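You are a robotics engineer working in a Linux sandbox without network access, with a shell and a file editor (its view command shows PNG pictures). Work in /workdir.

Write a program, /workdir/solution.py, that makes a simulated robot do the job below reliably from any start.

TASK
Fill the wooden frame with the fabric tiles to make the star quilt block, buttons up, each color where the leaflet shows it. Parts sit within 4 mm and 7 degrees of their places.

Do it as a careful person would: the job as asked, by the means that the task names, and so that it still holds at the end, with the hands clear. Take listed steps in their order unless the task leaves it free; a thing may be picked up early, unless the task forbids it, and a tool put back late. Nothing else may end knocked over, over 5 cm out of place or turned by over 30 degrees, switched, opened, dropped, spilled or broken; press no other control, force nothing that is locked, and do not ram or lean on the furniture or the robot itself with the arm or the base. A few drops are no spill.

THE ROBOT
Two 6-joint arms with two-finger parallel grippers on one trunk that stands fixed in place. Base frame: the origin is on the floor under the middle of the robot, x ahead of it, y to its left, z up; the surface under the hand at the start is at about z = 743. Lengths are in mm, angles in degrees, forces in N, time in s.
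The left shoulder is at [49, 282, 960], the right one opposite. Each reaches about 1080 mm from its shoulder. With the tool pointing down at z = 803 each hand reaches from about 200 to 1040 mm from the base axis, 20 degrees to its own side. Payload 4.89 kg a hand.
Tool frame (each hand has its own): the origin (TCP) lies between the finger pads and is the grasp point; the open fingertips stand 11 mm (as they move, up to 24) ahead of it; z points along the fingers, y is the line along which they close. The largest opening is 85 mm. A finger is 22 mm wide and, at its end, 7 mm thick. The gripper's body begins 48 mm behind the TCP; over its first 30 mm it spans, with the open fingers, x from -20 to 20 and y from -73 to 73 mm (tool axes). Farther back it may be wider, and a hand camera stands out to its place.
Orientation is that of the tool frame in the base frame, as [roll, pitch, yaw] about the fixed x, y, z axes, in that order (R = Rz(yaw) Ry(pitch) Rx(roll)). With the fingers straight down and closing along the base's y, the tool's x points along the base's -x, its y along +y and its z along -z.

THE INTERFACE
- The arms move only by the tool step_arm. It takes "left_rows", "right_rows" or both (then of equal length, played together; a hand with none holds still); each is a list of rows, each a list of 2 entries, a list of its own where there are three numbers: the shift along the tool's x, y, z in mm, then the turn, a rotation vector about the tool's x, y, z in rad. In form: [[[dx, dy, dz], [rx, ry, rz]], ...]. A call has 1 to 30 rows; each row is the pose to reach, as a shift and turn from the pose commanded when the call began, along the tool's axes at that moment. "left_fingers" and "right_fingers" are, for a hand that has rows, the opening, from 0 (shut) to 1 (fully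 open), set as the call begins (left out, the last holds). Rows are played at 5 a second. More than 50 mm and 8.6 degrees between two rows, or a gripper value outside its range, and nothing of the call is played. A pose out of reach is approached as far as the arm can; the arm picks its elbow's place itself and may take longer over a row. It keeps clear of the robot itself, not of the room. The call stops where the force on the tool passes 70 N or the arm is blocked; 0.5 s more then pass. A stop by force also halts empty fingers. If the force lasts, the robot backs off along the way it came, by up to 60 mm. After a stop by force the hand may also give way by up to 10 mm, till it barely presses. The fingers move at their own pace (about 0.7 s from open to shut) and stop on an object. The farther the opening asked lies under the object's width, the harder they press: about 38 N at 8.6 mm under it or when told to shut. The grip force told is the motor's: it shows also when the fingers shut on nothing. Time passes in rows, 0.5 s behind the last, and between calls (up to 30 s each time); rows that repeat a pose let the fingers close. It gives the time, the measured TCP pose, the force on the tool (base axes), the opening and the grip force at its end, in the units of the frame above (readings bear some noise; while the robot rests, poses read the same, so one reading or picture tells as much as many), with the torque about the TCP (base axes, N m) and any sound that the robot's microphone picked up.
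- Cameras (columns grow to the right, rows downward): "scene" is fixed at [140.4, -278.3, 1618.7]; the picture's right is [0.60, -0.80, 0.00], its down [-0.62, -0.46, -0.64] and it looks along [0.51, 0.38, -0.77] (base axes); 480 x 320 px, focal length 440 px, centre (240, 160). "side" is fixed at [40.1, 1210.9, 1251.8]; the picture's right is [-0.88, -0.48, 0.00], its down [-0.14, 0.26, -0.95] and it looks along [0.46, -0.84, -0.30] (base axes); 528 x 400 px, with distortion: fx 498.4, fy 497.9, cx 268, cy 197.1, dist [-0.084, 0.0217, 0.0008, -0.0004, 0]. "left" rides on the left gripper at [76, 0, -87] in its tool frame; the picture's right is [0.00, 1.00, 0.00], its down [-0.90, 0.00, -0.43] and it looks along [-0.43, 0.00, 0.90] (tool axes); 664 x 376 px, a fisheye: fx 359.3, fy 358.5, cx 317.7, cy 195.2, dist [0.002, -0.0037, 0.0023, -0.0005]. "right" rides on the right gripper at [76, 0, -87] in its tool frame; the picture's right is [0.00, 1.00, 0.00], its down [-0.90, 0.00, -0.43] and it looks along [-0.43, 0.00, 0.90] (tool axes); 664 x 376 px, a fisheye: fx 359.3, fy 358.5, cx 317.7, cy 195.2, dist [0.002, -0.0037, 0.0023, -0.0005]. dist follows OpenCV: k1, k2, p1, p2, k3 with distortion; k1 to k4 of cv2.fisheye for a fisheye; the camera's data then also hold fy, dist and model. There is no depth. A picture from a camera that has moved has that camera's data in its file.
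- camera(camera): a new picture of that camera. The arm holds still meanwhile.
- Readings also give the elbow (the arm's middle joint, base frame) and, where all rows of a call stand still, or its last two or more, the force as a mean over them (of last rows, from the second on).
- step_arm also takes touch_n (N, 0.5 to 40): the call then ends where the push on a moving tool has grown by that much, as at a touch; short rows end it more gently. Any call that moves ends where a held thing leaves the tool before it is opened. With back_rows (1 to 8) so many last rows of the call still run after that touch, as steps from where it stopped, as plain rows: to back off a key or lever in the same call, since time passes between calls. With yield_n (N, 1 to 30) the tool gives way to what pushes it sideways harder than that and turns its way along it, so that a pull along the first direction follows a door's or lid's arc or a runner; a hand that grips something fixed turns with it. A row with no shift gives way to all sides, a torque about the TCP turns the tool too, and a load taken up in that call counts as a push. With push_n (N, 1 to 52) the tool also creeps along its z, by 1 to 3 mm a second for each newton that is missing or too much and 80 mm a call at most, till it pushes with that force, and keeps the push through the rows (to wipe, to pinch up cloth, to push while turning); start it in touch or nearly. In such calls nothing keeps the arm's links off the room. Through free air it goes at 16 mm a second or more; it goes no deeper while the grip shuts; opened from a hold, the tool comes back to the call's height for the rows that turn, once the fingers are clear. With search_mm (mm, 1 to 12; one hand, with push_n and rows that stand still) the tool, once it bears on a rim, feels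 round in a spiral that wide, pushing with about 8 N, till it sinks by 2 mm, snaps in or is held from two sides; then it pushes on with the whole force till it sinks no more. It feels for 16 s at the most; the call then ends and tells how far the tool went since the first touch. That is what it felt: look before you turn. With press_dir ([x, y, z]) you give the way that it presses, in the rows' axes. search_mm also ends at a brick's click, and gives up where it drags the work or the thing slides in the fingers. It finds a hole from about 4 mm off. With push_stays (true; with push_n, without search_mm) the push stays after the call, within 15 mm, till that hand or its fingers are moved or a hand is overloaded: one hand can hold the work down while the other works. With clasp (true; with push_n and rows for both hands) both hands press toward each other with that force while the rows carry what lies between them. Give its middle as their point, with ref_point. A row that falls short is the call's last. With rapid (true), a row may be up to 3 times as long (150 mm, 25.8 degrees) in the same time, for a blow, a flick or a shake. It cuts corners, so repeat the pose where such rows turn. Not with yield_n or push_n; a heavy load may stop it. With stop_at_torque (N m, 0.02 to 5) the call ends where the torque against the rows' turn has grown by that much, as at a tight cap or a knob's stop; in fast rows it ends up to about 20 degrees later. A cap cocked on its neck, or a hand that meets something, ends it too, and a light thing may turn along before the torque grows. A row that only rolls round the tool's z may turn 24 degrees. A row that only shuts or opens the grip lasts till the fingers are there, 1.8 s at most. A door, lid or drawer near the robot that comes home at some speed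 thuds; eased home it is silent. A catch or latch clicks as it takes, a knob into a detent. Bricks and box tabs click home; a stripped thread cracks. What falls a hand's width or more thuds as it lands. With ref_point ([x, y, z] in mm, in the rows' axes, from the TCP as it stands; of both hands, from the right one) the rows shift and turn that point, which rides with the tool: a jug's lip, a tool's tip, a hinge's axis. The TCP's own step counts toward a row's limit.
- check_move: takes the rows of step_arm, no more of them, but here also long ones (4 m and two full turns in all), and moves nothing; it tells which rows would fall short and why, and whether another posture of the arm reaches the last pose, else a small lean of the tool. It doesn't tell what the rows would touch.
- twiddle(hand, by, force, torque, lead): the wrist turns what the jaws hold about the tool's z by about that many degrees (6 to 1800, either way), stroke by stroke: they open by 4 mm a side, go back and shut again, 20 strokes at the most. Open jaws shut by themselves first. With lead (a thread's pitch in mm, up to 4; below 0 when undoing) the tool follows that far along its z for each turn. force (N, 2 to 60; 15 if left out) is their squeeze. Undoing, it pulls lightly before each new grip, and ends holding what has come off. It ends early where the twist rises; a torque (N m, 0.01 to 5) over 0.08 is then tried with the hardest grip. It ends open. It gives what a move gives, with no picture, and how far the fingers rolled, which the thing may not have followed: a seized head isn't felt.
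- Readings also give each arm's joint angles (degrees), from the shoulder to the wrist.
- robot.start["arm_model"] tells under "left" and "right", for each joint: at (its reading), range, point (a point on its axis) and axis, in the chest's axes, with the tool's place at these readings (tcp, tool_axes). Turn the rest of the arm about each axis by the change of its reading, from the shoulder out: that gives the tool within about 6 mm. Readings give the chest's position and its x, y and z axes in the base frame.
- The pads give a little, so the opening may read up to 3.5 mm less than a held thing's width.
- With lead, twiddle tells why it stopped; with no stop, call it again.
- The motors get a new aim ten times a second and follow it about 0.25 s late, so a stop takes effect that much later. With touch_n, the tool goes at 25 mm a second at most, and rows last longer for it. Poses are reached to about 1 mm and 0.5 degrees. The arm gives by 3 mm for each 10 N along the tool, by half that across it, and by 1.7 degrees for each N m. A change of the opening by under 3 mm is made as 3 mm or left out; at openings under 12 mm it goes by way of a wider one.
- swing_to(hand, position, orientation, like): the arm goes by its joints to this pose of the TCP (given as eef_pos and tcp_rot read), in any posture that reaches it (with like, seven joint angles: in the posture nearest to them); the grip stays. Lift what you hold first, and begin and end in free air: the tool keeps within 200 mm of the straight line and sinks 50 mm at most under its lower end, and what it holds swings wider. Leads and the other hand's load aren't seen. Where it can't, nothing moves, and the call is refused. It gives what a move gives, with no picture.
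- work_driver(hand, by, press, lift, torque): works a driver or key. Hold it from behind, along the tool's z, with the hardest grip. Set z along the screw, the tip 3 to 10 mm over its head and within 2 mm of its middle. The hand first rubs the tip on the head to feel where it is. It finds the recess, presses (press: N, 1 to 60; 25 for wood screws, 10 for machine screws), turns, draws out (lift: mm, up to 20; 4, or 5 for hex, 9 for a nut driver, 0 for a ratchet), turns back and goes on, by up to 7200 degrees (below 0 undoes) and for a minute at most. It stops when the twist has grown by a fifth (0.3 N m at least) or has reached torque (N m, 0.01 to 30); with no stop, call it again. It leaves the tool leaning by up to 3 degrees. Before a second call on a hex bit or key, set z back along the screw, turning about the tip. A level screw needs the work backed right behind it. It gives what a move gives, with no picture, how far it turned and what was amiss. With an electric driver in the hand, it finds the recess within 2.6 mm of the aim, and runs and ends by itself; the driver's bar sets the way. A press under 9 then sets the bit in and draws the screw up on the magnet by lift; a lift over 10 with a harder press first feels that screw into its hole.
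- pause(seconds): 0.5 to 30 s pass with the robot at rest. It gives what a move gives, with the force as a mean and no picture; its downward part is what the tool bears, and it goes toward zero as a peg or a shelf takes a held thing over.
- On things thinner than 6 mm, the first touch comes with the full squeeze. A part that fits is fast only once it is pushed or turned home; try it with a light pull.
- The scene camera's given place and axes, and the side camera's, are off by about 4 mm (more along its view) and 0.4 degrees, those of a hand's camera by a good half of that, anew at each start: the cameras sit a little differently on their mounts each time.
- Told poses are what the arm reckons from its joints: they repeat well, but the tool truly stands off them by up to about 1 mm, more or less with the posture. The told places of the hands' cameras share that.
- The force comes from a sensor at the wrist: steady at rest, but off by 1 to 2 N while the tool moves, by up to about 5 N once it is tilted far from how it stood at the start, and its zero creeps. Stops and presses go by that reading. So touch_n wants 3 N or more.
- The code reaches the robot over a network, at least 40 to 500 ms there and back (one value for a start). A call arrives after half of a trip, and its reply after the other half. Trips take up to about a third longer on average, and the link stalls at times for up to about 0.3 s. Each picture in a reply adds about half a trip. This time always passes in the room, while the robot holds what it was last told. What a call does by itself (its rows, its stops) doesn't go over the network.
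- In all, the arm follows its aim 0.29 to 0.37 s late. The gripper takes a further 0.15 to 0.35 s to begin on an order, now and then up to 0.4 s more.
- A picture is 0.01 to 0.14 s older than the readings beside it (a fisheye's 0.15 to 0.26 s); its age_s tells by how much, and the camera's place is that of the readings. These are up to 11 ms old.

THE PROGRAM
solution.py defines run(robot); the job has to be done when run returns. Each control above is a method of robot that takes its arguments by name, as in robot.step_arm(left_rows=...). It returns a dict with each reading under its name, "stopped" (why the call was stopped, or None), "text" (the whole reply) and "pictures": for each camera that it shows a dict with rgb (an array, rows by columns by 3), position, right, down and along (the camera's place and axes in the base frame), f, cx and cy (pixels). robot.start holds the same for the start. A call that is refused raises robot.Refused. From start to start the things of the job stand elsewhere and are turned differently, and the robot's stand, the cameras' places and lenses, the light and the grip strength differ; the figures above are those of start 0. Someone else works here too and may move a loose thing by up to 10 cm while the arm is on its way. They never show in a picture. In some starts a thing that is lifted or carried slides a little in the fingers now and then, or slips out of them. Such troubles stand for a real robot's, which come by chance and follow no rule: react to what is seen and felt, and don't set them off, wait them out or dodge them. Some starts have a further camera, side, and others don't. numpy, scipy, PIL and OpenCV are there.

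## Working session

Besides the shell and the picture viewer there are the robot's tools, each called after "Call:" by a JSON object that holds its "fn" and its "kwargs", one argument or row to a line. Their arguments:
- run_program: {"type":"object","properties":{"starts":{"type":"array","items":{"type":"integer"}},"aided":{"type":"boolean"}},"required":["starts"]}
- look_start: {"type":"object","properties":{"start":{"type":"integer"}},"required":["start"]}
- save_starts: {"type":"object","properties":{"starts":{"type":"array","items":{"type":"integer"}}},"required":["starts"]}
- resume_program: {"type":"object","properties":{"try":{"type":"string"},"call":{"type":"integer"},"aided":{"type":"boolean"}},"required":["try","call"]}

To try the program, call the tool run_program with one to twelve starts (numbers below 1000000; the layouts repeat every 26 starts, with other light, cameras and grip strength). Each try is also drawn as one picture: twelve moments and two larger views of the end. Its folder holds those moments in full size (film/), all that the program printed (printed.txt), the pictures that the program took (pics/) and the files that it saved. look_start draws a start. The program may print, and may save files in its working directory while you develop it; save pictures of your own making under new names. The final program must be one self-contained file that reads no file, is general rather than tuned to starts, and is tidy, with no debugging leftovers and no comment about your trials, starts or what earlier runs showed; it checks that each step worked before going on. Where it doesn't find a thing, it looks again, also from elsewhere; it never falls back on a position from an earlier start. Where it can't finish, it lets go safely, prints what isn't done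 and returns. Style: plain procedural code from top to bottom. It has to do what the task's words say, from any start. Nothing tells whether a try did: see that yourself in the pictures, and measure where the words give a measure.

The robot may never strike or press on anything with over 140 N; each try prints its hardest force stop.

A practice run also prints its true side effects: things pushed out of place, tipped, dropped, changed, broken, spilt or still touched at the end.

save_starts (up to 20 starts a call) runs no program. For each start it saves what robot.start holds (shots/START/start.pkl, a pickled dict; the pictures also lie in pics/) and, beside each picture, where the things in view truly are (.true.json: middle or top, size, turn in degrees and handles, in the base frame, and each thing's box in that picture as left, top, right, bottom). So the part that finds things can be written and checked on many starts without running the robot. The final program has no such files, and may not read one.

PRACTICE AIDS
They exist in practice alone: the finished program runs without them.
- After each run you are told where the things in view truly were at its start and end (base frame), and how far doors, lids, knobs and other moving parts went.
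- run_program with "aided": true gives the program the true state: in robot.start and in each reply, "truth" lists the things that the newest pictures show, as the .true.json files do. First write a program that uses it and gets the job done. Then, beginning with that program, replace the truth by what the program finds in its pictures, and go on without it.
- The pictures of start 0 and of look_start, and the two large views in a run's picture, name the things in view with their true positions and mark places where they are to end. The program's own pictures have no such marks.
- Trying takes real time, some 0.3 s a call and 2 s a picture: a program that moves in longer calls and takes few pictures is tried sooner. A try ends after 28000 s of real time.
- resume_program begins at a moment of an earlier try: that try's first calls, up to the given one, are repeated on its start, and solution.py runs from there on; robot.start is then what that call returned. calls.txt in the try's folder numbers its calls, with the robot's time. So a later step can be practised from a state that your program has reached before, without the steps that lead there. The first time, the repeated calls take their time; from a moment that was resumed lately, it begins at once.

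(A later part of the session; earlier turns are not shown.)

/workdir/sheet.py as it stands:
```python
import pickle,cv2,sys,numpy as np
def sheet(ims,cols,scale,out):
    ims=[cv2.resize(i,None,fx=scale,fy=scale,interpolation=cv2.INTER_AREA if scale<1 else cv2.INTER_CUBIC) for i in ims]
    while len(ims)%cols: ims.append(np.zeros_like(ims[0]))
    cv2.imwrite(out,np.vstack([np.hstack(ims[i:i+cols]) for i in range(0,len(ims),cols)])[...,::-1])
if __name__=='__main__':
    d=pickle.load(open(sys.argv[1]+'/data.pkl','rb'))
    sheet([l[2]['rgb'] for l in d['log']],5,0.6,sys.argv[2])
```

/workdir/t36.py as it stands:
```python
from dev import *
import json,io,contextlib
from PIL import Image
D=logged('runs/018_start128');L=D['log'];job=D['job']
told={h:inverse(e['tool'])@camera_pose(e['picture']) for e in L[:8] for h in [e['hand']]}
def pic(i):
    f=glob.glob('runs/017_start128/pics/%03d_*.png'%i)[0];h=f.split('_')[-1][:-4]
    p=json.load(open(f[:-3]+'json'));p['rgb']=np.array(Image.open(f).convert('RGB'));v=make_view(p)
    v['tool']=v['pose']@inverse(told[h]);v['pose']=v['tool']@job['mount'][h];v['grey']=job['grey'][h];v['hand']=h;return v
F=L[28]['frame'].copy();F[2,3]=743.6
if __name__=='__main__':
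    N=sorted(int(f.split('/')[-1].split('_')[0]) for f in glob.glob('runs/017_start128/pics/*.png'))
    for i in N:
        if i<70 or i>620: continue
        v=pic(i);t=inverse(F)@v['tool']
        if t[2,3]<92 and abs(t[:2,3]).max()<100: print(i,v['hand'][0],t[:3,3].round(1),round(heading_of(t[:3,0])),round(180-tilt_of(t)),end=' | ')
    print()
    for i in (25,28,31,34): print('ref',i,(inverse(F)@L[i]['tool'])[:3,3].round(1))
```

```bash
cd /workdir && cat parts/p1*.py parts/p2*.py
```

```text
"""Lay the star quilt block: find the frame and the tiles, and set each tile in by its button.

A pose is a 4 x 4 matrix in mm. A tile's origin lies in its bottom face, under the button;
the frame's origin lies in the middle of its bottom face, that is on the mat.
"""
import cv2
import numpy as np
from scipy.ndimage import gaussian_filter
from scipy.optimize import linear_sum_assignment
from scipy.spatial.transform import Rotation

# ---------------------------------------------------------------- the parts, in the order in which they are laid

SQUARE = np.array([[-1.0, -1.0], [1.0, -1.0], [1.0, 1.0], [-1.0, 1.0]])
SMALL_TRIANGLE = np.array([[-12.8, -12.8], [30.8, -12.8], [-12.8, 30.8]])
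OUTLINE = {"green": 22.1 * SQUARE, "cream": np.array([[-44.0, -18.2], [44.0, -18.2], [0.0, 25.8]]),
           "red": SMALL_TRIANGLE, "blue": SMALL_TRIANGLE, "yellow": 44.6 * SQUARE}
SYMMETRY = {"green": 4, "cream": 1, "red": 1, "blue": 1, "yellow": 4}
SEAM_Z, FABRIC_Z, BUTTON_Z, BUTTON_RADIUS = 9.9, 14.8, 26.0, 7.0
FRAME_OUTER, FRAME_INNER, FRAME_TOP, FRAME_FLOOR = 106.5, 90.5, 19.0, 8.0
MAT_THICKNESS, ROUGH_MAT_HEIGHT, WORK_AREA = 10.0, 750.0, (310, 500)
LEAFLET_SLOPE, PRINTED_BLOCK = 60.0, 77

# ---------------------------------------------------------------- the robot

HANDS = {"left": 1, "right": -1}
FINGERTIP, FINGER_HALF_WIDTH, FULL_OPENING = 23.5, 11.0, 85.0
ARM_BASE, ARM_OFFSET, WRIST_LINK, TOOL_LENGTH = np.array([60.0, 420.0, 960.0]), 134.0, 100.0, 242.0
MOST_STRETCH, MOST_ROLL, MOST_ASIDE = 800.0, 150.0, 420.0
PARKING = np.array([400.0, 600.0, 1000.0])

# ---------------------------------------------------------------- how the work is done

PICK_PLAY, RELEASE_PLAY = 16.0, 10.0
CARRY_HEIGHT, HOVER_HEIGHT = 55.0, 42.0
FAINT_MERIT, LEAST_MERIT, SURE_MERIT = 0.4, 0.6, 0.8
LEANS, STEEP_LEANS = (0, -9, 9, -18, 18, -26, 26), (-35, 35, -45, 45)
TIPPED, FACE_DOWN = 50.0, 125.0
GRID = 3.0
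UP = np.array([0.0, 0.0, 1.0])
DICE = np.random.default_rng(0)


# ---------------------------------------------------------------- poses

def pose_of(rotation, position):
    pose = np.eye(4)
    pose[:3, :3], pose[:3, 3] = rotation, position
    return pose


def shift(x, y, z):
    return pose_of(np.eye(3), (x, y, z))


def turn(axis, degrees):
    return pose_of(Rotation.from_euler(axis, degrees, degrees=True).as_matrix(), 0)


def inverse(pose):
    return pose_of(pose[:3, :3].T, -pose[:3, :3].T @ pose[:3, 3])


def apply(pose, points):
    return np.asarray(points, float) @ pose[:3, :3].T + pose[:3, 3]


def nudged(pose, step):
    """The pose shifted by step[:3] and turned by step[3:] (rad), in its own axes."""
    return pose @ pose_of(Rotation.from_rotvec(step[3:]).as_matrix(), step[:3])


def step_between(start, end):
    relative = inverse(start) @ end
    return np.r_[relative[:3, 3], Rotation.from_matrix(relative[:3, :3]).as_rotvec()]


def yaw_of(pose):
    return np.degrees(np.arctan2(pose[1, 0] - pose[0, 1], pose[0, 0] + pose[1, 1]))


def tilt_of(pose):
    return np.degrees(np.arccos(np.clip(pose[2, 2], -1, 1)))


def heading_of(vector):
    return np.degrees(np.arctan2(vector[1], vector[0]))


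def unit(vectors):
    return vectors / np.maximum(np.linalg.norm(vectors, axis=-1, keepdims=True), 1e-9)


def freedom(x, y, z, roll, pitch, yaw):
    """How far a pose may be off along and about its own axes (mm, degrees)."""
    return np.maximum(np.r_[x, y, z, np.radians([roll, pitch, yaw])], 1e-5)


def box(xs, ys, zs):
    return np.array([(x, y, z) for x in xs for y in ys for z in zs], float)


# ---------------------------------------------------------------- pictures

def camera_pose(picture):
    axes = np.c_[picture["right"], picture["down"], picture["along"]]
    return pose_of(Rotation.from_matrix(axes).as_matrix(), picture["position"])


def make_view(picture):
    """A picture with its camera, its brightness and two hues in log units, and its edges."""
    logs = 1.67 * np.log(cv2.GaussianBlur(picture["rgb"].astype(np.float32), (0, 0), 0.7) + 100)
    tone = logs @ np.array([[0.3, 1, 0.5], [0.4, -1, 0.5], [0.3, 0, -1]], np.float32)
    sharp = tone - cv2.GaussianBlur(tone, (0, 0), 5)
    dx, dy = cv2.Sobel(sharp, -1, 1, 0, scale=1 / 8), cv2.Sobel(sharp, -1, 0, 1, scale=1 / 8)
    xx, yy, xy = (dx * dx).sum(2), (dy * dy).sum(2), (dx * dy).sum(2)
    grain = float(np.sqrt(np.median(xx + yy)))
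    level = 0.5 * (xx + yy) + cv2.GaussianBlur(xx + yy, (0, 0), 3) + (0.012 + 1.5 * grain) ** 2
    edges = np.dstack([(xx - yy) / level, 2 * xy / level])
    return {"picture": picture, "pose": camera_pose(picture), "tone": tone, "grain": grain,
            "edges": edges, "wide edges": 1.6 * cv2.GaussianBlur(edges, (0, 0), 2.2),
            "clear": np.pad(np.ones(np.subtract(xx.shape, 6), np.uint8), 3)}


def project(view, points):
    """The pixels at which points of the base frame are seen."""
    lens = view["picture"]
    local = (points - view["pose"][:3, 3]) @ view["pose"][:3, :3]
    radius = np.maximum(np.hypot(local[..., 0], local[..., 1]), 1e-9)
    if lens.get("model") == "fisheye":
        off_axis, terms = np.minimum(np.arctan2(radius, local[..., 2]), 1.6), lens["dist"]
    else:
        off_axis, terms = np.minimum(radius / np.maximum(local[..., 2], 1), 2), lens.get("dist", [0, 0])[:2]
    scale = off_axis * np.polyval(np.r_[terms[::-1], 1], off_axis ** 2) / radius
    return np.stack([lens["cx"] + lens["f"] * scale * local[..., 0],
                     lens["cy"] + lens.get("fy", lens["f"]) * scale * local[..., 1]], -1)


def sample(image, pixels, method=cv2.INTER_LINEAR):
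    """The image's values at an array of pixels; zero outside it."""
    flat = pixels.reshape(-1, 2).astype(np.float32)
    grid = np.pad(flat, ((0, 1024 - len(flat) % 1024), (0, 0))).reshape(-1, 1024, 2)
    values = cv2.remap(image, grid, None, method).reshape((-1,) + image.shape[2:])
    return values[:len(flat)].reshape(pixels.shape[:-1] + image.shape[2:])


def is_clear(view, pixels):
    return sample(view["clear"], pixels, cv2.INTER_NEAREST) > 0


def without(view, *bodies):
    """The view with the convex bodies, each given by points of the base frame, blanked out."""
    clear = view["clear"].copy()
    for points in bodies:
        hull = cv2.convexHull(np.round(project(view, points)).astype(np.int32))
        cv2.fillConvexPoly(clear, hull, 0)
        cv2.polylines(clear, [hull], True, 0, 7)
    return dict(view, clear=clear)


def finger_bodies(tool, opening):
    """The pads, fingers and links of a gripper as convex bodies."""
    half, tip = opening / 2, np.interp(opening, (0, 30, 55, 85), (FINGERTIP + 0.5, FINGERTIP, 20.5, 11))
    parts = (box((-11, 11), (half, half + 7.5), (tip - 38, tip - 1)),
             box((-7, 7), (half + 7, half + 14), (tip - 38, tip - 15)),
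             box((-13, 13), (half, half + 24), (tip - 70, tip - 42)),
             np.r_[box((-13, 13), (half + 18, half + 30), (tip - 55, tip - 42)), box((-20, 20), (40, 70), (-75,))])
    return [apply(tool, part * (1, side, 1)) for part in parts for side in (1, -1)]


def ground_grid(centre, half_x, half_y, spacing):
    """Points of a level plane round the centre; rows run along x, columns along y."""
    x, y = np.meshgrid(np.arange(-half_x, half_x, spacing), np.arange(-half_y, half_y, spacing), indexing="ij")
    return np.dstack([x, y, np.zeros_like(x)]) + centre


# ---------------------------------------------------------------- edge models

def edge_points(start, end, face, other_face, rounding, spacing):
    """Rows of point, direction, two face normals and edge radius. The edge shows where just one face does."""
    count = max(2, round(np.linalg.norm(end - start) / spacing))
    shares = (np.arange(count) + 1) / (count + 1)
    return [np.r_[start + share * (end - start), unit(end - start), face, other_face, rounding] for share in shares]


def sides_of(outline):
    """Start, end and outward normal of each side of an anticlockwise outline."""
    corners = np.c_[outline, np.zeros(len(outline))]
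    return [(a, b, np.cross(unit(b - a), UP)) for a, b in zip(corners, np.roll(corners, -1, 0))]


def tile_edges(colour, spacing):
    """The rounded rim of a tile's fabric, its seam with the wood and the wood's foot."""
    rows, spacing = [], spacing * (2 if colour == "yellow" else 1)
    for a, b, out in sides_of(OUTLINE[colour]):
        lines = [(FABRIC_Z - 1.2, 1.2, UP, 1.2), (SEAM_Z, 0.5, 0 * UP, 0), (0.6, 0.3, -UP, 0)]
        if colour in ("cream", "yellow"):
            lines.append((FABRIC_Z - 1, 0.5, 0 * UP, 0))
        for height, inset, other_face, rounding in lines:
            offset = height * UP - inset * out
            rows += edge_points(a + offset, b + offset, out, other_face, rounding, spacing * (1 if rounding else 1.6))
    return np.array(rows)


def frame_edges(spacing):
    """The rounded rims and the feet of the frame's outer and inner walls."""
    rows = []
    for half, height, facing, top, rounding in ((103.5, 15.5, 1, 1, 3), (106.1, 1.9, 1, 0, 0),
                                                (91, 16.8, -1, 1, 0.8), (90.4, 8.6, -1, 0, 0)):
        for a, b, out in sides_of(half * SQUARE):
            rows += edge_points(a + height * UP, b + height * UP, facing * out, top * UP, rounding, spacing)
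    return np.array(rows)


def pad_edges():
    """The outline of the fully open finger pads as the hand's camera sees it, in the tool frame."""
    corners = np.array([(10.75, 49.3, 1), (10.75, 49.3, 10.6), (10.75, 42.8, 10.6), (-10.75, 42.8, 10.6),
                        (-10.75, 42.8, -19)])
    return np.array([row for side in (1, -1) for a, b in zip(corners * (1, side, 1), corners[1:] * (1, side, 1))
                     for row in edge_points(a, b, -UP, 0 * UP, 0, 3)])


def edges_in_view(view, model, poses):
    """For poses (N, 4, 4) of an edge model: its points, their pixels, normals there, and which of them show."""
    rotations = np.swapaxes(poses[:, :3, :3], 1, 2)
    eye = np.einsum("nij,nj->ni", rotations, view["pose"][:3, 3] - poses[:, :3, 3])
    sight = unit(eye[:, None] - model[:, :3])
    facing = (sight * model[:, 6:9]).sum(2)
    shows = (facing > 0) != ((sight * model[:, 9:12]).sum(2) > 0)
    bulge = unit(np.cross(sight, model[:, 3:6]))
    bulge *= np.sign((bulge * (model[:, 6:9] + model[:, 9:12])).sum(2, keepdims=True)) * model[:, 12:]
    points = (model[:, :3] + bulge) @ rotations + poses[:, None, :3, 3]
    pixels = project(view, points)
    along = unit(project(view, points + model[:, 3:6] @ rotations) - pixels)
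    return points, pixels, along[..., ::-1] * (1, -1), shows & is_clear(view, pixels)


def edge_support(views, model, poses, layer="edges"):
    """How well the views' edges bear out each pose: about 0 for none, about 1 for all."""
    total, count = np.zeros(len(poses)), np.zeros(len(poses))
    for view in views:
        _, pixels, normals, shows = edges_in_view(view, model, poses)
        seen = sample(view[layer], pixels)
        nx, ny = normals[..., 0], normals[..., 1]
        total += ((seen[..., 0] * (nx * nx - ny * ny) + seen[..., 1] * 2 * nx * ny) * shows).sum(1)
        count += shows.sum(1)
    return total / np.maximum(count, 0.12 * len(model) * max(len(views), 1))


def edge_matches(view, model, pose, reach):
    """For the model's edge points: place, pixel gradient, distance to the edge seen, and weight."""
    points, pixels, normals, shows = (part[0] for part in edges_in_view(view, model, pose[None]))
    points, pixels, normals = points[shows], pixels[shows], normals[shows]
    offsets = np.arange(-2 * reach - 1.5, 2 * reach + 1.6, 0.5)
    line = pixels[:, None] + offsets[:, None] * normals[:, None]
    sideways = (normals[:, ::-1] * (1, -1))[:, None]
    profile = sum(sample(view["tone"], line + step * sideways) for step in (-1.5, 0, 1.5)) / 3
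    slope = np.linalg.norm(profile[:, 2:] - profile[:, :-2], axis=2)
    before, middle, after, offsets = slope[:, :-2], slope[:, 1:-1], slope[:, 2:], offsets[2:-2]
    strength = middle ** 2 / (middle ** 2 + (0.03 + 2 * view["grain"]) ** 2)
    strength *= (middle > before) & (middle >= after) & is_clear(view, line[:, 2:-2])
    best = np.arange(len(points)), np.argmax(strength * middle ** 0.3 * np.exp(-0.5 * (offsets / reach) ** 2), 1)
    curve = np.minimum(before[best] + after[best] - 2 * middle[best], -1e-9)
    miss = offsets[best[1]] + 0.25 * (before[best] - after[best]) / curve
    gradient = np.stack([((project(view, points + 0.1 * axis) - pixels) * normals).sum(1) / 0.1
                         for axis in np.eye(3)], 1)
    return points, gradient, miss, strength[best] / (1 + (miss / (0.5 * reach)) ** 2) ** 2


def pose_jacobian(pose, points, gradient):
    return np.c_[gradient @ pose[:3, :3], np.cross(points - pose[:3, 3], gradient) @ pose[:3, :3]]


def fit_pose(views, model, pose, free, reaches=(4, 3, 2, 2, 1.5, 1.5), expected=None):
    """Draw the model onto the edges in the views, moving it from the expected pose by about its freedom."""
    expected = pose if expected is None else expected
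    for reach in reaches:
        matrix, vector = np.diag(free ** -2), step_between(pose, expected) * free ** -2
        for view in views:
            points, gradient, miss, weight = edge_matches(view, model, pose, reach)
            jacobian = pose_jacobian(pose, points, gradient)
            matrix += jacobian.T @ (jacobian * weight[:, None])
            vector += jacobian.T @ (weight * miss)
        pose = nudged(pose, np.linalg.solve(matrix, vector))
    return pose


def scattered(poses, count, free):
    """Random neighbours of each of the poses, and the poses themselves."""
    steps = DICE.normal(size=(len(poses) * count, 6)) * free
    moves = np.tile(np.eye(4), (len(steps), 1, 1))
    moves[:, :3, :3], moves[:, :3, 3] = Rotation.from_rotvec(steps[:, 3:]).as_matrix(), steps[:, :3]
    return np.r_[poses, np.repeat(poses, count, 0) @ moves]


def search_pose(views, model, pose, free):
    """The pose round about the given one at which the model lies best on the views' edges."""
    poses = pose[None]
    for count, share, keep in ((2000, 1, 40), (20, 0.3, 30), (25, 0.2, 20), (30, 0.12, 10), (30, 0.06, 1)):
        poses = scattered(poses, count, share * free)
        poses = poses[np.argsort(-edge_support(views, model, poses, "wide edges"))[:keep]]
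    return poses[0]


def mounted(views, mount):
    return [dict(view, pose=view["tool"] @ mount) for view in views]


def fit_mount(views, mount, frame):
    """From views of the frame past the open fingers: the camera's true pose on the tool, and the frame's pose."""
    pads, rims = pad_edges(), frame_edges(6)
    own = [dict(view, pose=mount, clear=np.ones_like(view["clear"])) for view in views]
    mount = inverse(search_pose(own, pads, np.eye(4), freedom(4, 4, 4, 0, 0, 0))) @ mount
    views = [without(view, *finger_bodies(view["tool"], FULL_OPENING)) for view in mounted(own, mount)]
    frame = search_pose(views, frame_edges(25), frame, freedom(8, 8, 8, 0, 0, 1.2))
    first_frame, first_mount = frame, mount
    free = np.r_[freedom(30, 30, 30, 0, 0, 10), freedom(3, 3, 3, 0.3, 0.3, 0.3)]
    for reach in (4, 4, 3, 3, 2, 2, 1.5, 1.5, 1.5):
        matrix = np.diag(free ** -2)
        vector = np.r_[step_between(frame, first_frame), step_between(mount, first_mount)] * free ** -2
        for view, own_view in zip(mounted(views, mount), mounted(own, mount)):
            for seen, model, pose, is_frame in ((view, rims, frame, 1), (own_view, pads, view["tool"], 0)):
                points, gradient, miss, weight = edge_matches(seen, model, pose, reach)
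                jacobian = np.c_[is_frame * pose_jacobian(frame, points, gradient),
                                 -pose_jacobian(view["pose"], points, gradient)]
                matrix += jacobian.T @ (jacobian * weight[:, None])
                vector += jacobian.T @ (weight * miss)
        step = np.linalg.solve(matrix, vector)
        frame, mount = nudged(frame, step[:6]), nudged(mount, step[6:])
    return mount, frame
```

```bash
cd /workdir && cat parts/p3*.py; cat dev.py debug_tail.py; python t36.py
```

```text
# ---------------------------------------------------------------- finding tiles

def likeness(view, colour, pixels):
    """How much the pixels look like that colour of fabric, or wood. Burnt-out pixels have lost the colour cast."""
    tone = sample(view["tone"], pixels)
    cast = np.clip((9.78 - tone[..., :1]) / 0.2, (1, 0, 0), 1) * view["grey"]
    bright, redness, yellowness = np.moveaxis(tone - cast, -1, 0)
    if colour == "wood":
        return 0.45 * (bright + yellowness - abs(redness))
    if colour == "cream":
        return 0.6 * (bright - np.hypot(redness, yellowness - 0.05))
    if colour == "green":
        return np.maximum(0, -1.3 * redness + np.minimum(yellowness, 0))
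    if colour == "red":
        return np.maximum(0, redness - 0.8 * abs(yellowness))
    if colour == "blue":
        return np.maximum(0, -1.5 * yellowness - 0.5 * abs(redness))
    return np.maximum(0, yellowness - abs(redness))


def body_of(colour):
    """The corners of a tile and of its button."""
    layers = (OUTLINE[colour], 0), (OUTLINE[colour], FABRIC_Z), (0.8 * BUTTON_RADIUS * SQUARE, BUTTON_Z)
    return np.array([(x, y, z) for outline, z in layers for x, y in outline])


def fabric_marks(colour):
    """Rows of point, normal and a flag: 1 on the fabric, 0 on the wood and just off the tile."""
    rows = [np.r_[0, 0, BUTTON_Z - 4, UP, 1]]
    for a, b, out in sides_of(OUTLINE[colour]):
        rows.append(np.r_[0, 0, BUTTON_Z - 4, out, 1])
        for point in np.linspace(a, b, 9)[1::2]:
            rows += [np.r_[0.8 * point + FABRIC_Z * UP, UP, 1], np.r_[point + 5 * out + SEAM_Z * UP, UP, 0],
                     np.r_[point + (SEAM_Z + 2) * UP, out, 1], np.r_[point + 0.5 * SEAM_Z * UP, out, 0]]
    return np.array(rows)


def back_marks(colour):
    """Rows of point, normal and a flag: 1 on the tile's wooden back, 0 just off it."""
    return np.array([row for a, b, out in sides_of(OUTLINE[colour]) for point in np.linspace(a, b, 9)[1::2]
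                     for row in (np.r_[0.8 * point, -UP, 1], np.r_[point + 5 * out, -UP, 0])])


def marks_contrast(views, marks, colour, poses):
    """For each pose: by how much the flagged marks show more of the colour than the others.

    Wood is as yellow as the yellow fabric, so that one is judged by itself.
    """
    total, count = 0, np.full((len(poses), 2), 1e-6)
    groups, rotations = np.c_[marks[:, 6], 1 - marks[:, 6]], np.swapaxes(poses[:, :3, :3], 1, 2)
    points = marks[:, :3] @ rotations + poses[:, None, :3, 3]
    for view in views:
        sight = np.einsum("nij,nj->ni", rotations, unit(view["pose"][:3, 3] - poses[:, :3, 3]))
        pixels = project(view, points)
        weight = np.maximum(sight @ marks[:, 3:6].T, 0) ** 2 * is_clear(view, pixels)
        total, count = total + (likeness(view, colour, pixels) * weight) @ groups, count + weight @ groups
    return (total / count) @ (1, 0 if colour == "yellow" else -1) * np.minimum(1, count.min(1) / 5)


def tile_contrast(views, colour, poses):
    """How well the tile stands out at each pose: by its fabric, or by its back where it lies face down."""
    contrast = marks_contrast(views, fabric_marks(colour), colour, poses)
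    face_down = poses[:, 2, 2] < np.cos(np.radians(FACE_DOWN))
    if face_down.any():
        back = marks_contrast(views, back_marks(colour), "wood", poses[face_down])
        contrast[face_down] = np.maximum(contrast[face_down], np.minimum(back, 0.27))
    return contrast


def tile_merit(views, colour, poses, spacing=4, layer="edges"):
    """Edges and colour together: about 0.8 where a tile lies, under LEAST_MERIT where none does.

    Long straight lines look like a tipped tile seen edge on, so edges that run on past the corners count against it.
    """
    model, tipped = tile_edges(colour, spacing), poses[:, 2, 2] < np.cos(np.radians(TIPPED - 10))
    support = edge_support(views, model, poses, layer)
    if tipped.any():
        onward = np.ptp(OUTLINE[colour]) * np.pad(model[:, 3:6], ((0, 0), (0, 10)))
        beyond = np.r_[(model + onward)[::2], (model - onward)[1::2]]
        support[tipped] -= np.maximum(edge_support(views, beyond, poses[tipped], layer) - 0.1, 0)
    return 0.7 * support + 0.32 * np.tanh(tile_contrast(views, colour, poses) / 0.25)


def views_of(views, spot, count=4):
    """The nearest views that show most of what lies round the spot."""
    patch = ground_grid(spot + (5, 5, 0), 25, 25, 10)
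    showing = [view for view in views if is_clear(view, project(view, patch)).mean() > 0.6]
    return sorted(showing, key=lambda view: np.linalg.norm(view["pose"][:3, 3] - spot))[:count]


def resting_guesses(colour, spot, levels, least_tilt, most_tilt, count):
    """Random poses of a tile that rests near the spot; from 50 degrees of tilt on, it rests on a side."""
    spins, tilts = DICE.uniform(0, 360, count), DICE.uniform(least_tilt, most_tilt, count)
    if least_tilt >= TIPPED:
        spins = DICE.choice([-heading_of(out) for _, _, out in sides_of(OUTLINE[colour])], count)
    poses = np.tile(np.eye(4), (count, 1, 1))
    poses[:, :3, :3] = Rotation.from_euler("ZYZ", np.c_[DICE.uniform(0, 360, count), tilts, spins], True).as_matrix()
    middle = np.r_[OUTLINE[colour].mean(0) / 2, FABRIC_Z]
    poses[:, :2, 3] = spot[:2] + DICE.normal(0, 6, (count, 2)) - poses[:, :2, :3] @ middle
    poses[:, 2, 3] = DICE.choice(levels, count) - (poses[:, 2, :3] @ body_of(colour).T).min(1)
    return poses


def best_tile(views, colour, poses):
    """Improve the most promising of the poses on the views; gives the tile at the best one."""
    poses = poses[np.argsort(-tile_contrast(views, colour, poses))[:2500 if colour == "yellow" else 800]]
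    for keep, count, share in ((24, 20, 1), (12, 30, 0.7), (8, 40, 0.4)):
        poses = poses[np.argsort(-tile_merit(views, colour, poses, 9, "wide edges"))[:keep]]
        poses = scattered(poses, count, share * freedom(2, 2, 2, 5, 5, 5))
    poses = poses[np.argsort(-tile_merit(views, colour, poses, 9))[:3]]
    model, free = tile_edges(colour, 4), freedom(5, 5, 5, 8, 8, 8)
    poses = np.array([fit_pose(views, model, pose, free, (3, 2, 2, 1.5, 1.5)) for pose in poses])
    merits = tile_merit(views, colour, poses)
    return {"colour": colour, "pose": poses[merits.argmax()], "merit": merits.max()}


def locate_tile(views, colour, spot, levels):
    """The tile that best explains the views near the spot: flat if that will do, else leaning or tipped over."""
    best = {"merit": -1}
    for tilts in ((0, 0, 2500), (6, 26, 5000), (24, TIPPED, 8000), (85, 145, 16000), (TIPPED, 180, 16000)):
        tile = best_tile(views, colour, resting_guesses(colour, spot, levels, *tilts))
        on_its_button = tilt_of(tile["pose"]) > 150
        best = tile if tile["merit"] > best["merit"] + (0.1 if on_its_button and colour == "cream" else 0.01) else best
        if best["merit"] > SURE_MERIT or tilts[1] >= TIPPED and (best["merit"] > 0.75 or colour == "yellow"):
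            break
    for _ in range(3 if tilt_of(best["pose"]) > 6 and best["merit"] > FAINT_MERIT else 0):
        tile = best_tile(views, colour, scattered(best["pose"][None], 800, freedom(4, 4, 4, 10, 10, 10)))
        best = max(best, tile, key=lambda tile: tile["merit"])
    return best


def peaks_of(scores, least):
    """Rows and columns of the local maxima, the highest first."""
    rows, columns = np.nonzero((scores == cv2.dilate(scores, np.ones((11, 11)))) & (scores > least))
    order = np.argsort(-scores[rows, columns])
    return rows[order], columns[order]


def nearness(view, points):
    return (250 / np.linalg.norm(points - view["pose"][:3, 3], axis=-1)) ** 4


def blob_scores(views, colour, grid):
    """How much each place of a ground grid stands out as a tile-sized blob of that colour."""
    total, count = 0, 1e-2
    size = 0.27 * np.sqrt(cv2.contourArea(OUTLINE[colour].astype(np.float32))) / GRID
    for view in views:
        pixels = project(view, grid)
        clear = is_clear(view, pixels).astype(float)
        cover = cv2.GaussianBlur(clear, (0, 0), size)
        smooth = cv2.GaussianBlur(likeness(view, colour, pixels) * clear, (0, 0), size) / np.maximum(cover, 1e-3)
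        (xx, xy), (_, yy) = (np.gradient(slope) for slope in np.gradient(smooth))
        weight = clear * cover ** 4 * nearness(view, grid)
        total, count = total + weight * np.array([xx, xy, yy]), count + weight
    xx, xy, yy = total / count * size ** 2
    return -(xx + yy) / 2 - 0.9 * np.hypot((xx - yy) / 2, xy)


def ground_edges(views, grid):
    """The views' edges on a ground grid, as complex numbers: strength, and twice the normal's angle."""
    total, count = 0, 1e-5
    for view in views:
        pixels = project(view, grid)
        normal = np.sqrt(sample(view["edges"], pixels) @ (1, 1j))
        across = np.dstack([(normal.conj() * slope).real for slope in np.gradient(pixels @ (1, 1j))])
        weight = is_clear(view, pixels) * nearness(view, grid)
        total, count = total + weight * (abs(normal) * (unit(across) @ (1, 1j))) ** 2, count + weight
    return gaussian_filter((total / count).astype(np.complex64), 1)


def outline_scores(edges, outline, yaws):
    """For each place of a ground grid: how well its edges follow the outline there, and at which yaw."""
    scores = []
    for yaw in yaws:
        sides = []
        for a, b, out in sides_of(outline @ turn("z", yaw)[:2, :2].T):
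            along = np.minimum((edges * complex(out[0], -out[1]) ** 2).real, 0.25)
            offsets = np.round(np.linspace(a, b, 10)[1:-1, :2] / GRID).astype(int)
            sides.append(np.mean([np.roll(along, -offset, (0, 1)) for offset in offsets], 0))
        scores.append(2 * (np.min(sides, 0) + np.mean(sides, 0)))
    return np.max(scores, 0), np.asarray(yaws)[np.argmax(scores, 0)]


def likely_spots(views, colour, grid):
    """Where on a ground grid a tile of that colour may lie, the likeliest first."""
    if colour in ("cream", "yellow"):
        yaws = range(0, 360 // SYMMETRY[colour], 9)
        return grid[peaks_of(outline_scores(ground_edges(views, grid), OUTLINE[colour], yaws)[0], 0.4)]
    return grid[peaks_of(blob_scores(views, colour, grid), 0.001)]


def busy_spots(views, grid):
    """Where on a ground grid edges crowd together, as on any small thing however it lies, the busiest first."""
    strength = abs(ground_edges(views, grid))
    return grid[peaks_of(gaussian_filter(strength, 6) - gaussian_filter(strength, 14), 0.01)]


# ---------------------------------------------------------------- finding the frame, reading the leaflet

def spot_frame(views, level):
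    """The frame's rough pose on ground of that height, or None."""
    grid = ground_grid(np.array([750, 0, level + 0.8 * FRAME_TOP]), 450, 700, GRID)
    votes = np.zeros(grid.shape[:2], complex)
    for view in views:
        edges = ground_edges([view], grid)
        for half in (FRAME_INNER, FRAME_OUTER):
            scores, yaws = outline_scores(edges, half * SQUARE, range(-45, 45, 5))
            votes += gaussian_filter(np.maximum(scores, 0) ** 4 * np.exp(4j * np.radians(yaws)), 3)
    best = np.unravel_index(abs(votes).argmax(), votes.shape)
    if abs(votes[best]) < 0.4:
        return None
    return shift(*grid[best][:2], level) @ turn("z", np.angle(votes[best], deg=True) / 4)


def block_places():
    """The places of the star block, its points still without colour. Each is come into from its open side."""
    quarter = (("green", 67.5, -67.5, 0, (-1, 1, 0)), ("cream", 0, -71.4, 0, (0, 1, 0)),
               (None, 31.8, -58.2, 180, (-0.4, 1, 0)), (None, -31.8, -58.2, -90, (0.4, 1, 0)))
    rows = [(turn("z", side), *row) for side in range(0, 360, 90) for row in quarter]
    rows.append((np.eye(4), "yellow", 0, 0, 0, (0, 0, 0)))
    return [{"colour": colour, "pose": side @ shift(x, y, FRAME_FLOOR) @ turn("z", yaw), "filled": False, "tries": 0,
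             "open side": apply(side, open_side)} for side, colour, x, y, yaw, open_side in rows]


def place_mask(place):
    """Where the place lies in the leaflet's picture of the block, at one pixel a millimetre."""
    outline = OUTLINE.get(place["colour"], SMALL_TRIANGLE)
    corners = apply(place["pose"], np.c_[outline, np.zeros(len(outline))])[:, 1::-1]
    pixels = np.round((corners / FRAME_INNER + 1) * PRINTED_BLOCK / 2 - 0.5).astype(np.int32)
    return cv2.fillConvexPoly(np.zeros((PRINTED_BLOCK, PRINTED_BLOCK), np.float32), pixels, 1)


def read_leaflet(views, frame, places):
    """Find the finished block on the leaflet behind the frame and give the star's points their colours.

    Gives the leaflet's plane, its z pointing out of the paper; None if it can't be read.
    """
    points = [place for place in places if place["colour"] is None]
    pattern = np.dstack([sum(place_mask(place) for place in places if place["colour"] == colour)
                         for colour in ("green", "yellow", None)])
    paper, matches = ground_grid(np.array([150, 0, 0]), 150, 330, 1), []
    for distance in range(110, 300, 6):
        plane = frame @ shift(distance, 0, -MAT_THICKNESS) @ turn("y", -LEAFLET_SLOPE)
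        total, count = 0, 1e-3
        for view in views:
            pixels = project(view, apply(plane, paper))
            clear = is_clear(view, pixels)[..., None]
            inks = np.dstack([likeness(view, colour, pixels) for colour in ("green", "yellow", "red", "blue")])
            total, count = total + clear * np.minimum(inks, 0.3), count + clear
        inks = (total / count).astype(np.float32)
        merged = np.dstack([inks[..., :2], inks[..., 2:].max(2)])
        _, strength, _, (left, top) = cv2.minMaxLoc(cv2.matchTemplate(merged, pattern, cv2.TM_CCOEFF))
        window = np.s_[top:top + PRINTED_BLOCK, left:left + PRINTED_BLOCK]
        agreement = cv2.matchTemplate(merged[window], pattern, cv2.TM_CCOEFF_NORMED).item()
        matches.append((strength * agreement, agreement, plane, inks[window][..., 2] - inks[window][..., 3]))
    _, agreement, plane, red_over_blue = max(matches, key=lambda match: match[0])
    shades = [np.average(red_over_blue, weights=place_mask(place)) for place in points]
    ranked = np.sort(shades)
    print("leaflet", round(agreement, 2), np.round(shades, 2), (inverse(frame) @ plane)[0, 3].round())  # DEBUG
    if agreement < 0.55 or ranked[4] - ranked[3] < 0.08:
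        return None
    for place, shade in zip(points, shades):
        place["colour"] = "red" if shade >= ranked[4] else "blue"
    return plane


import glob,pickle,sys,time
src=''.join(open(f).read() for f in sorted(glob.glob('/workdir/parts/p*.py')))
open('/workdir/built.py','w').write(src)
from built import *
import built
from sheet import sheet
np.set_printoptions(precision=2,suppress=True,linewidth=170)
MOUNT=pose_of(Rotation.from_euler('xyz',[-25.46,0.04,90],degrees=True).as_matrix(),[75.35,-1.5,-87.35])
def load(run):
    d=pickle.load(open(run+'/data.pkl','rb')); V=[]
    for tag,h,c,tp in d['log']:
        v=make_view(c); v['tool']=pose_of(tp[1],tp[0]); v=without(v,*finger_bodies(v['tool'],85)); v['tag']=tag; v['hand']=h; V.append(v)
    return d,V
def true_frame(t):
    z=np.mean([t['centre'][2]-9.5,t['foot_top_z'][0],t['foot_top_z'][0]])
    return shift(*t['centre'][:2],z)@turn('z',wrapped(t['yaw'],90))
def draw(v,items,scale=1,mask=True):
    im=v['picture']['rgb'].copy()
    if mask: im[cv2.morphologyEx(v['clear'],cv2.MORPH_GRADIENT,np.ones((2,2)))>0]=(255,0,255)
    im=cv2.resize(im,None,fx=scale,fy=scale,interpolation=cv2.INTER_CUBIC)
    for m,p in items:
        _,px,n,s=edges_in_view(v,m,p[None])
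        for q in px[s]: cv2.circle(im,tuple(np.round(((q+.5)*scale-.5)*16).astype(int)),12,(0,255,255),-1,cv2.LINE_AA,4)
    return im
def crop(v,items,centre,half=70,scale=2):
    im=draw(v,items,scale); c=np.round(project(v,np.array(centre))*scale).astype(int); h=half*scale
    return cv2.warpAffine(im,np.float32([[1,0,h-c[0]],[0,1,h-c[1]]]),(2*h,2*h))
def calibrated(run,told=False,verbose=False):
    d,V=load(run); F=true_frame(d['truth'][0]); fr={}
    for h in HANDS:
        vs=[v for v in V if v['hand']==h]
        m0=nudged(np.eye(4),np.mean([step_between(v['tool'],v['pose']) for v in vs],0))
        if told:
            for v in vs: v['tool']=v['pose']@inverse(m0)
        fv=[v for v in vs if v['tag'] in('frame',)]
        m,fr[h]=fit_mount(fv,m0,F)
        for v in vs:
            v['pose']=v['tool']@m
            v['clear'][3:-3,3:-3]=1; v['clear']=without(v,*finger_bodies(v['tool'],85))['clear']
        if verbose:
            s=step_between(m0,m);s[3:]*=57.3;q=step_between(F,fr[h]);q[3:]*=57.3
            dv=np.array([step_between(fr[h],fit_pose([v],frame_edges(6),fr[h],freedom(3,3,0,0,0,2)))[:2] for v in vs if v['tag']!='close' and edges_in_view(v,frame_edges(6),fr[h][None])[3].mean()>.35])
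            print(run[-7:],h[0],s,q[[0,1,2,5]],np.sqrt((dv**2).mean(0)),len(dv))
    return d,V,fr
K={'large square tile':'yellow','small square tile':'green','large triangle tile':'cream','small triangle tile':'red'}
def true_tiles(T):
    out=[];n=0
    for t in T:
        if t['name'] not in K: continue
        k=K[t['name']]
        if k=='red':
            n+=1
            if n>4:k='blue'
        out.append((k,np.array(t['centre']),t['yaw']+(180 if k=='cream' else 0),t['tilt']))
    return out
def bbc(k,p): return apply(p,np.r_[(OUTLINE[k].max(0)+OUTLINE[k].min(0))/2,13])
def prepared(run):
    d,V,fr=calibrated(run);F=fr['left']
    for h in HANDS:
        ring=apply(fr[h],[(x,s*118,0) for x in range(-100,100,10) for s in(1,-1)])
        g=np.median(np.concatenate([sample(v['tone'],project(v,ring))[is_clear(v,project(v,ring))] for v in V if v['hand']==h and v['tag']=='frame']),0)
        for v in V:
            if v['hand']==h: v['grey']=g
    return d,V,F
def logged(run):
    if not run.startswith('runs'): run=sorted(glob.glob('runs/*_start'+run))[-1]
    return pickle.load(open(run+'/log.pkl','rb'))
def view_of(e):
    p=dict(e['picture']);p['rgb']=cv2.imdecode(p['rgb'],1);v=make_view(p);v.update(pose=e['pose'],tool=e['tool'],grey=e['grey'])
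    return without(v,*finger_bodies(e['tool'],e['width']))
def wrapped(degrees, period=360):
    return (degrees + period / 2) % period - period / 2


# ---- development logging
import pickle as _pk, time as _tm
np.set_printoptions(suppress=True, linewidth=200)
_LOG = []
_look, _run, _JOB = look, run, {}
def look(job, hand):
    import sys
    v = _look(job, hand); _JOB["job"] = job
    f = sys._getframe(1); who = []
    while f and len(who) < 5: who.append(f.f_code.co_name); f = f.f_back
    loc = sys._getframe(1).f_locals
    p = dict(v["picture"]); p["rgb"] = cv2.imencode(".png", p["rgb"])[1]
    _LOG.append({"who": who, "hand": hand, "picture": p, "tool": v["tool"], "pose": v["pose"], "grey": v["grey"], "clock": job["reading"]["clock"],
                 "width": job["reading"][hand + "_width"], "frame": job["frame"].copy(), "filled": [q.get("filled") for q in job["places"]], "leaflet": job["leaflet"],
                 "loose": [dict(t) for t in job["loose"]],
                 "loc": {k: (dict(loc[k]) if isinstance(loc[k], dict) else loc[k]) for k in ("colour", "grip", "tile", "place") if k in loc}})
    print("  #%d" % (len(_LOG) - 1), end="")
    return v
def run(robot):
    t = _tm.process_time()
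    try:
        _run(robot)
    finally:
        print("cpu %.0f" % (_tm.process_time() - t))
        _pk.dump({"log": _LOG, "job": {k: v for k, v in _JOB.get("job", {}).items() if k not in ("robot", "reading")}}, open("log.pkl", "wb"))
class _Done(Exception): pass
def tipped_first(job):
    if not _TIPPED_ONLY: return
    for c in ("red", "blue"):
        while job["doubts"][c] and len(loose_tiles(job, c)) < 4:
            look_for(job, c, job["doubts"][c].pop(0), (210,))
    for _ in range(4):
        ts = [t for t in job["loose"] if tilt_of(t["pose"]) > TIPPED]
        if not ts: break
        print("tipped", ts[0]["colour"], apply(inverse(job["frame"]), ts[0]["pose"][:3, 3]).round(), ts[0]["pose"][:3, 2].round(2), ts[0]["well seen"])
        (shift_tile if ts[0]["well seen"] else look_again)(job, ts[0])
    raise job["robot"].Refused("test over")
76 r [-63.3 -63.5  83.2] -105 0 | 95 l [-62.7  63.7  82.2] -180 0 | 111 l [65.8 66.  82.4] -180 0 | 115 l [67.9 65.5 82. ] -180 0 | 120 l [68. 66. 82.] -180 0 | 146 l [67.1 66.4 83.4] -180 0 | 150 l [67.4 65.7 82.5] 180 0 | 155 l [66.6 65.2 82.8] -180 0 | 180 l [ 67.5 -62.8  82.1] 150 0 | 184 l [ 67.7 -63.6  82.5] 150 0 | 189 l [ 68.  -63.3  82.3] 150 0 | 227 l [ 67.5 -64.2  81.8] 165 0 | 232 l [ 68.3 -63.   82.3] 165 0 | 236 l [ 68.5 -63.1  82.4] 165 0 | 260 l [ 69.4 -64.7  83.9] 135 0 | 265 l [ 67.3 -63.5  82.6] 136 0 | 270 l [ 67.2 -63.1  83.4] 136 0 | 295 l [ 67.3 -63.2  82.5] 165 0 | 299 l [ 67.9 -63.   82.3] 165 0 | 303 l [ 67.8 -62.5  82.8] 165 0 | 358 l [ 69.1 -64.9  83.1] 135 0 | 361 l [ 67.5 -62.8  82.7] 141 0 | 366 l [ 67.7 -63.   82.3] 141 0 | 370 l [ 68.2 -63.5  83. ] 137 0 | 393 l [66.  64.1 83.1] -164 0 | 397 l [67.6 66.  81.4] -164 0 | 401 l [66.9 65.3 81.7] -164 0 | 425 l [68.4 65.9 82.1] 165 0 | 429 l [68.2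 65.6 82.4] 166 0 | 433 l [67.7 64.9 82.6] 165 0 | 456 l [67.  67.3 82.2] -179 0 | 460 l [68.3 65.7 81.9] -180 0 | 464 l [67.1 65.5 81.7] -180 0 | 489 l [ 69.2 -63.3  82.7] 150 0 | 494 l [ 67.4 -63.5  83.2] 151 0 | 498 l [ 67.8 -63.6  83. ] 151 0 | 521 l [ 68.  -64.1  82.1] -179 0 | 525 l [ 69.3 -63.   82. ] -180 0 | 529 l [ 69.1 -63.1  82.1] -179 0 | 552 l [ 67.3 -63.2  83.1] -150 0 | 557 l [ 66.9 -62.2  82.3] -149 0 | 561 l [ 67.7 -62.5  82.6] -149 0 | 584 l [ 3.7 67.5 82.2] 166 0 | 598 l [70.2  1.2 83.8] -180 0 | 613 r [-67.8  -1.2  82.1] -165 0 | 
ref 25 [-63.5 -63.   83.3]
ref 28 [-63.9  63.9  81.5]
ref 31 [64.3 64.6 81.5]
ref 34 [ 61.9 -62.9  81.9]
```

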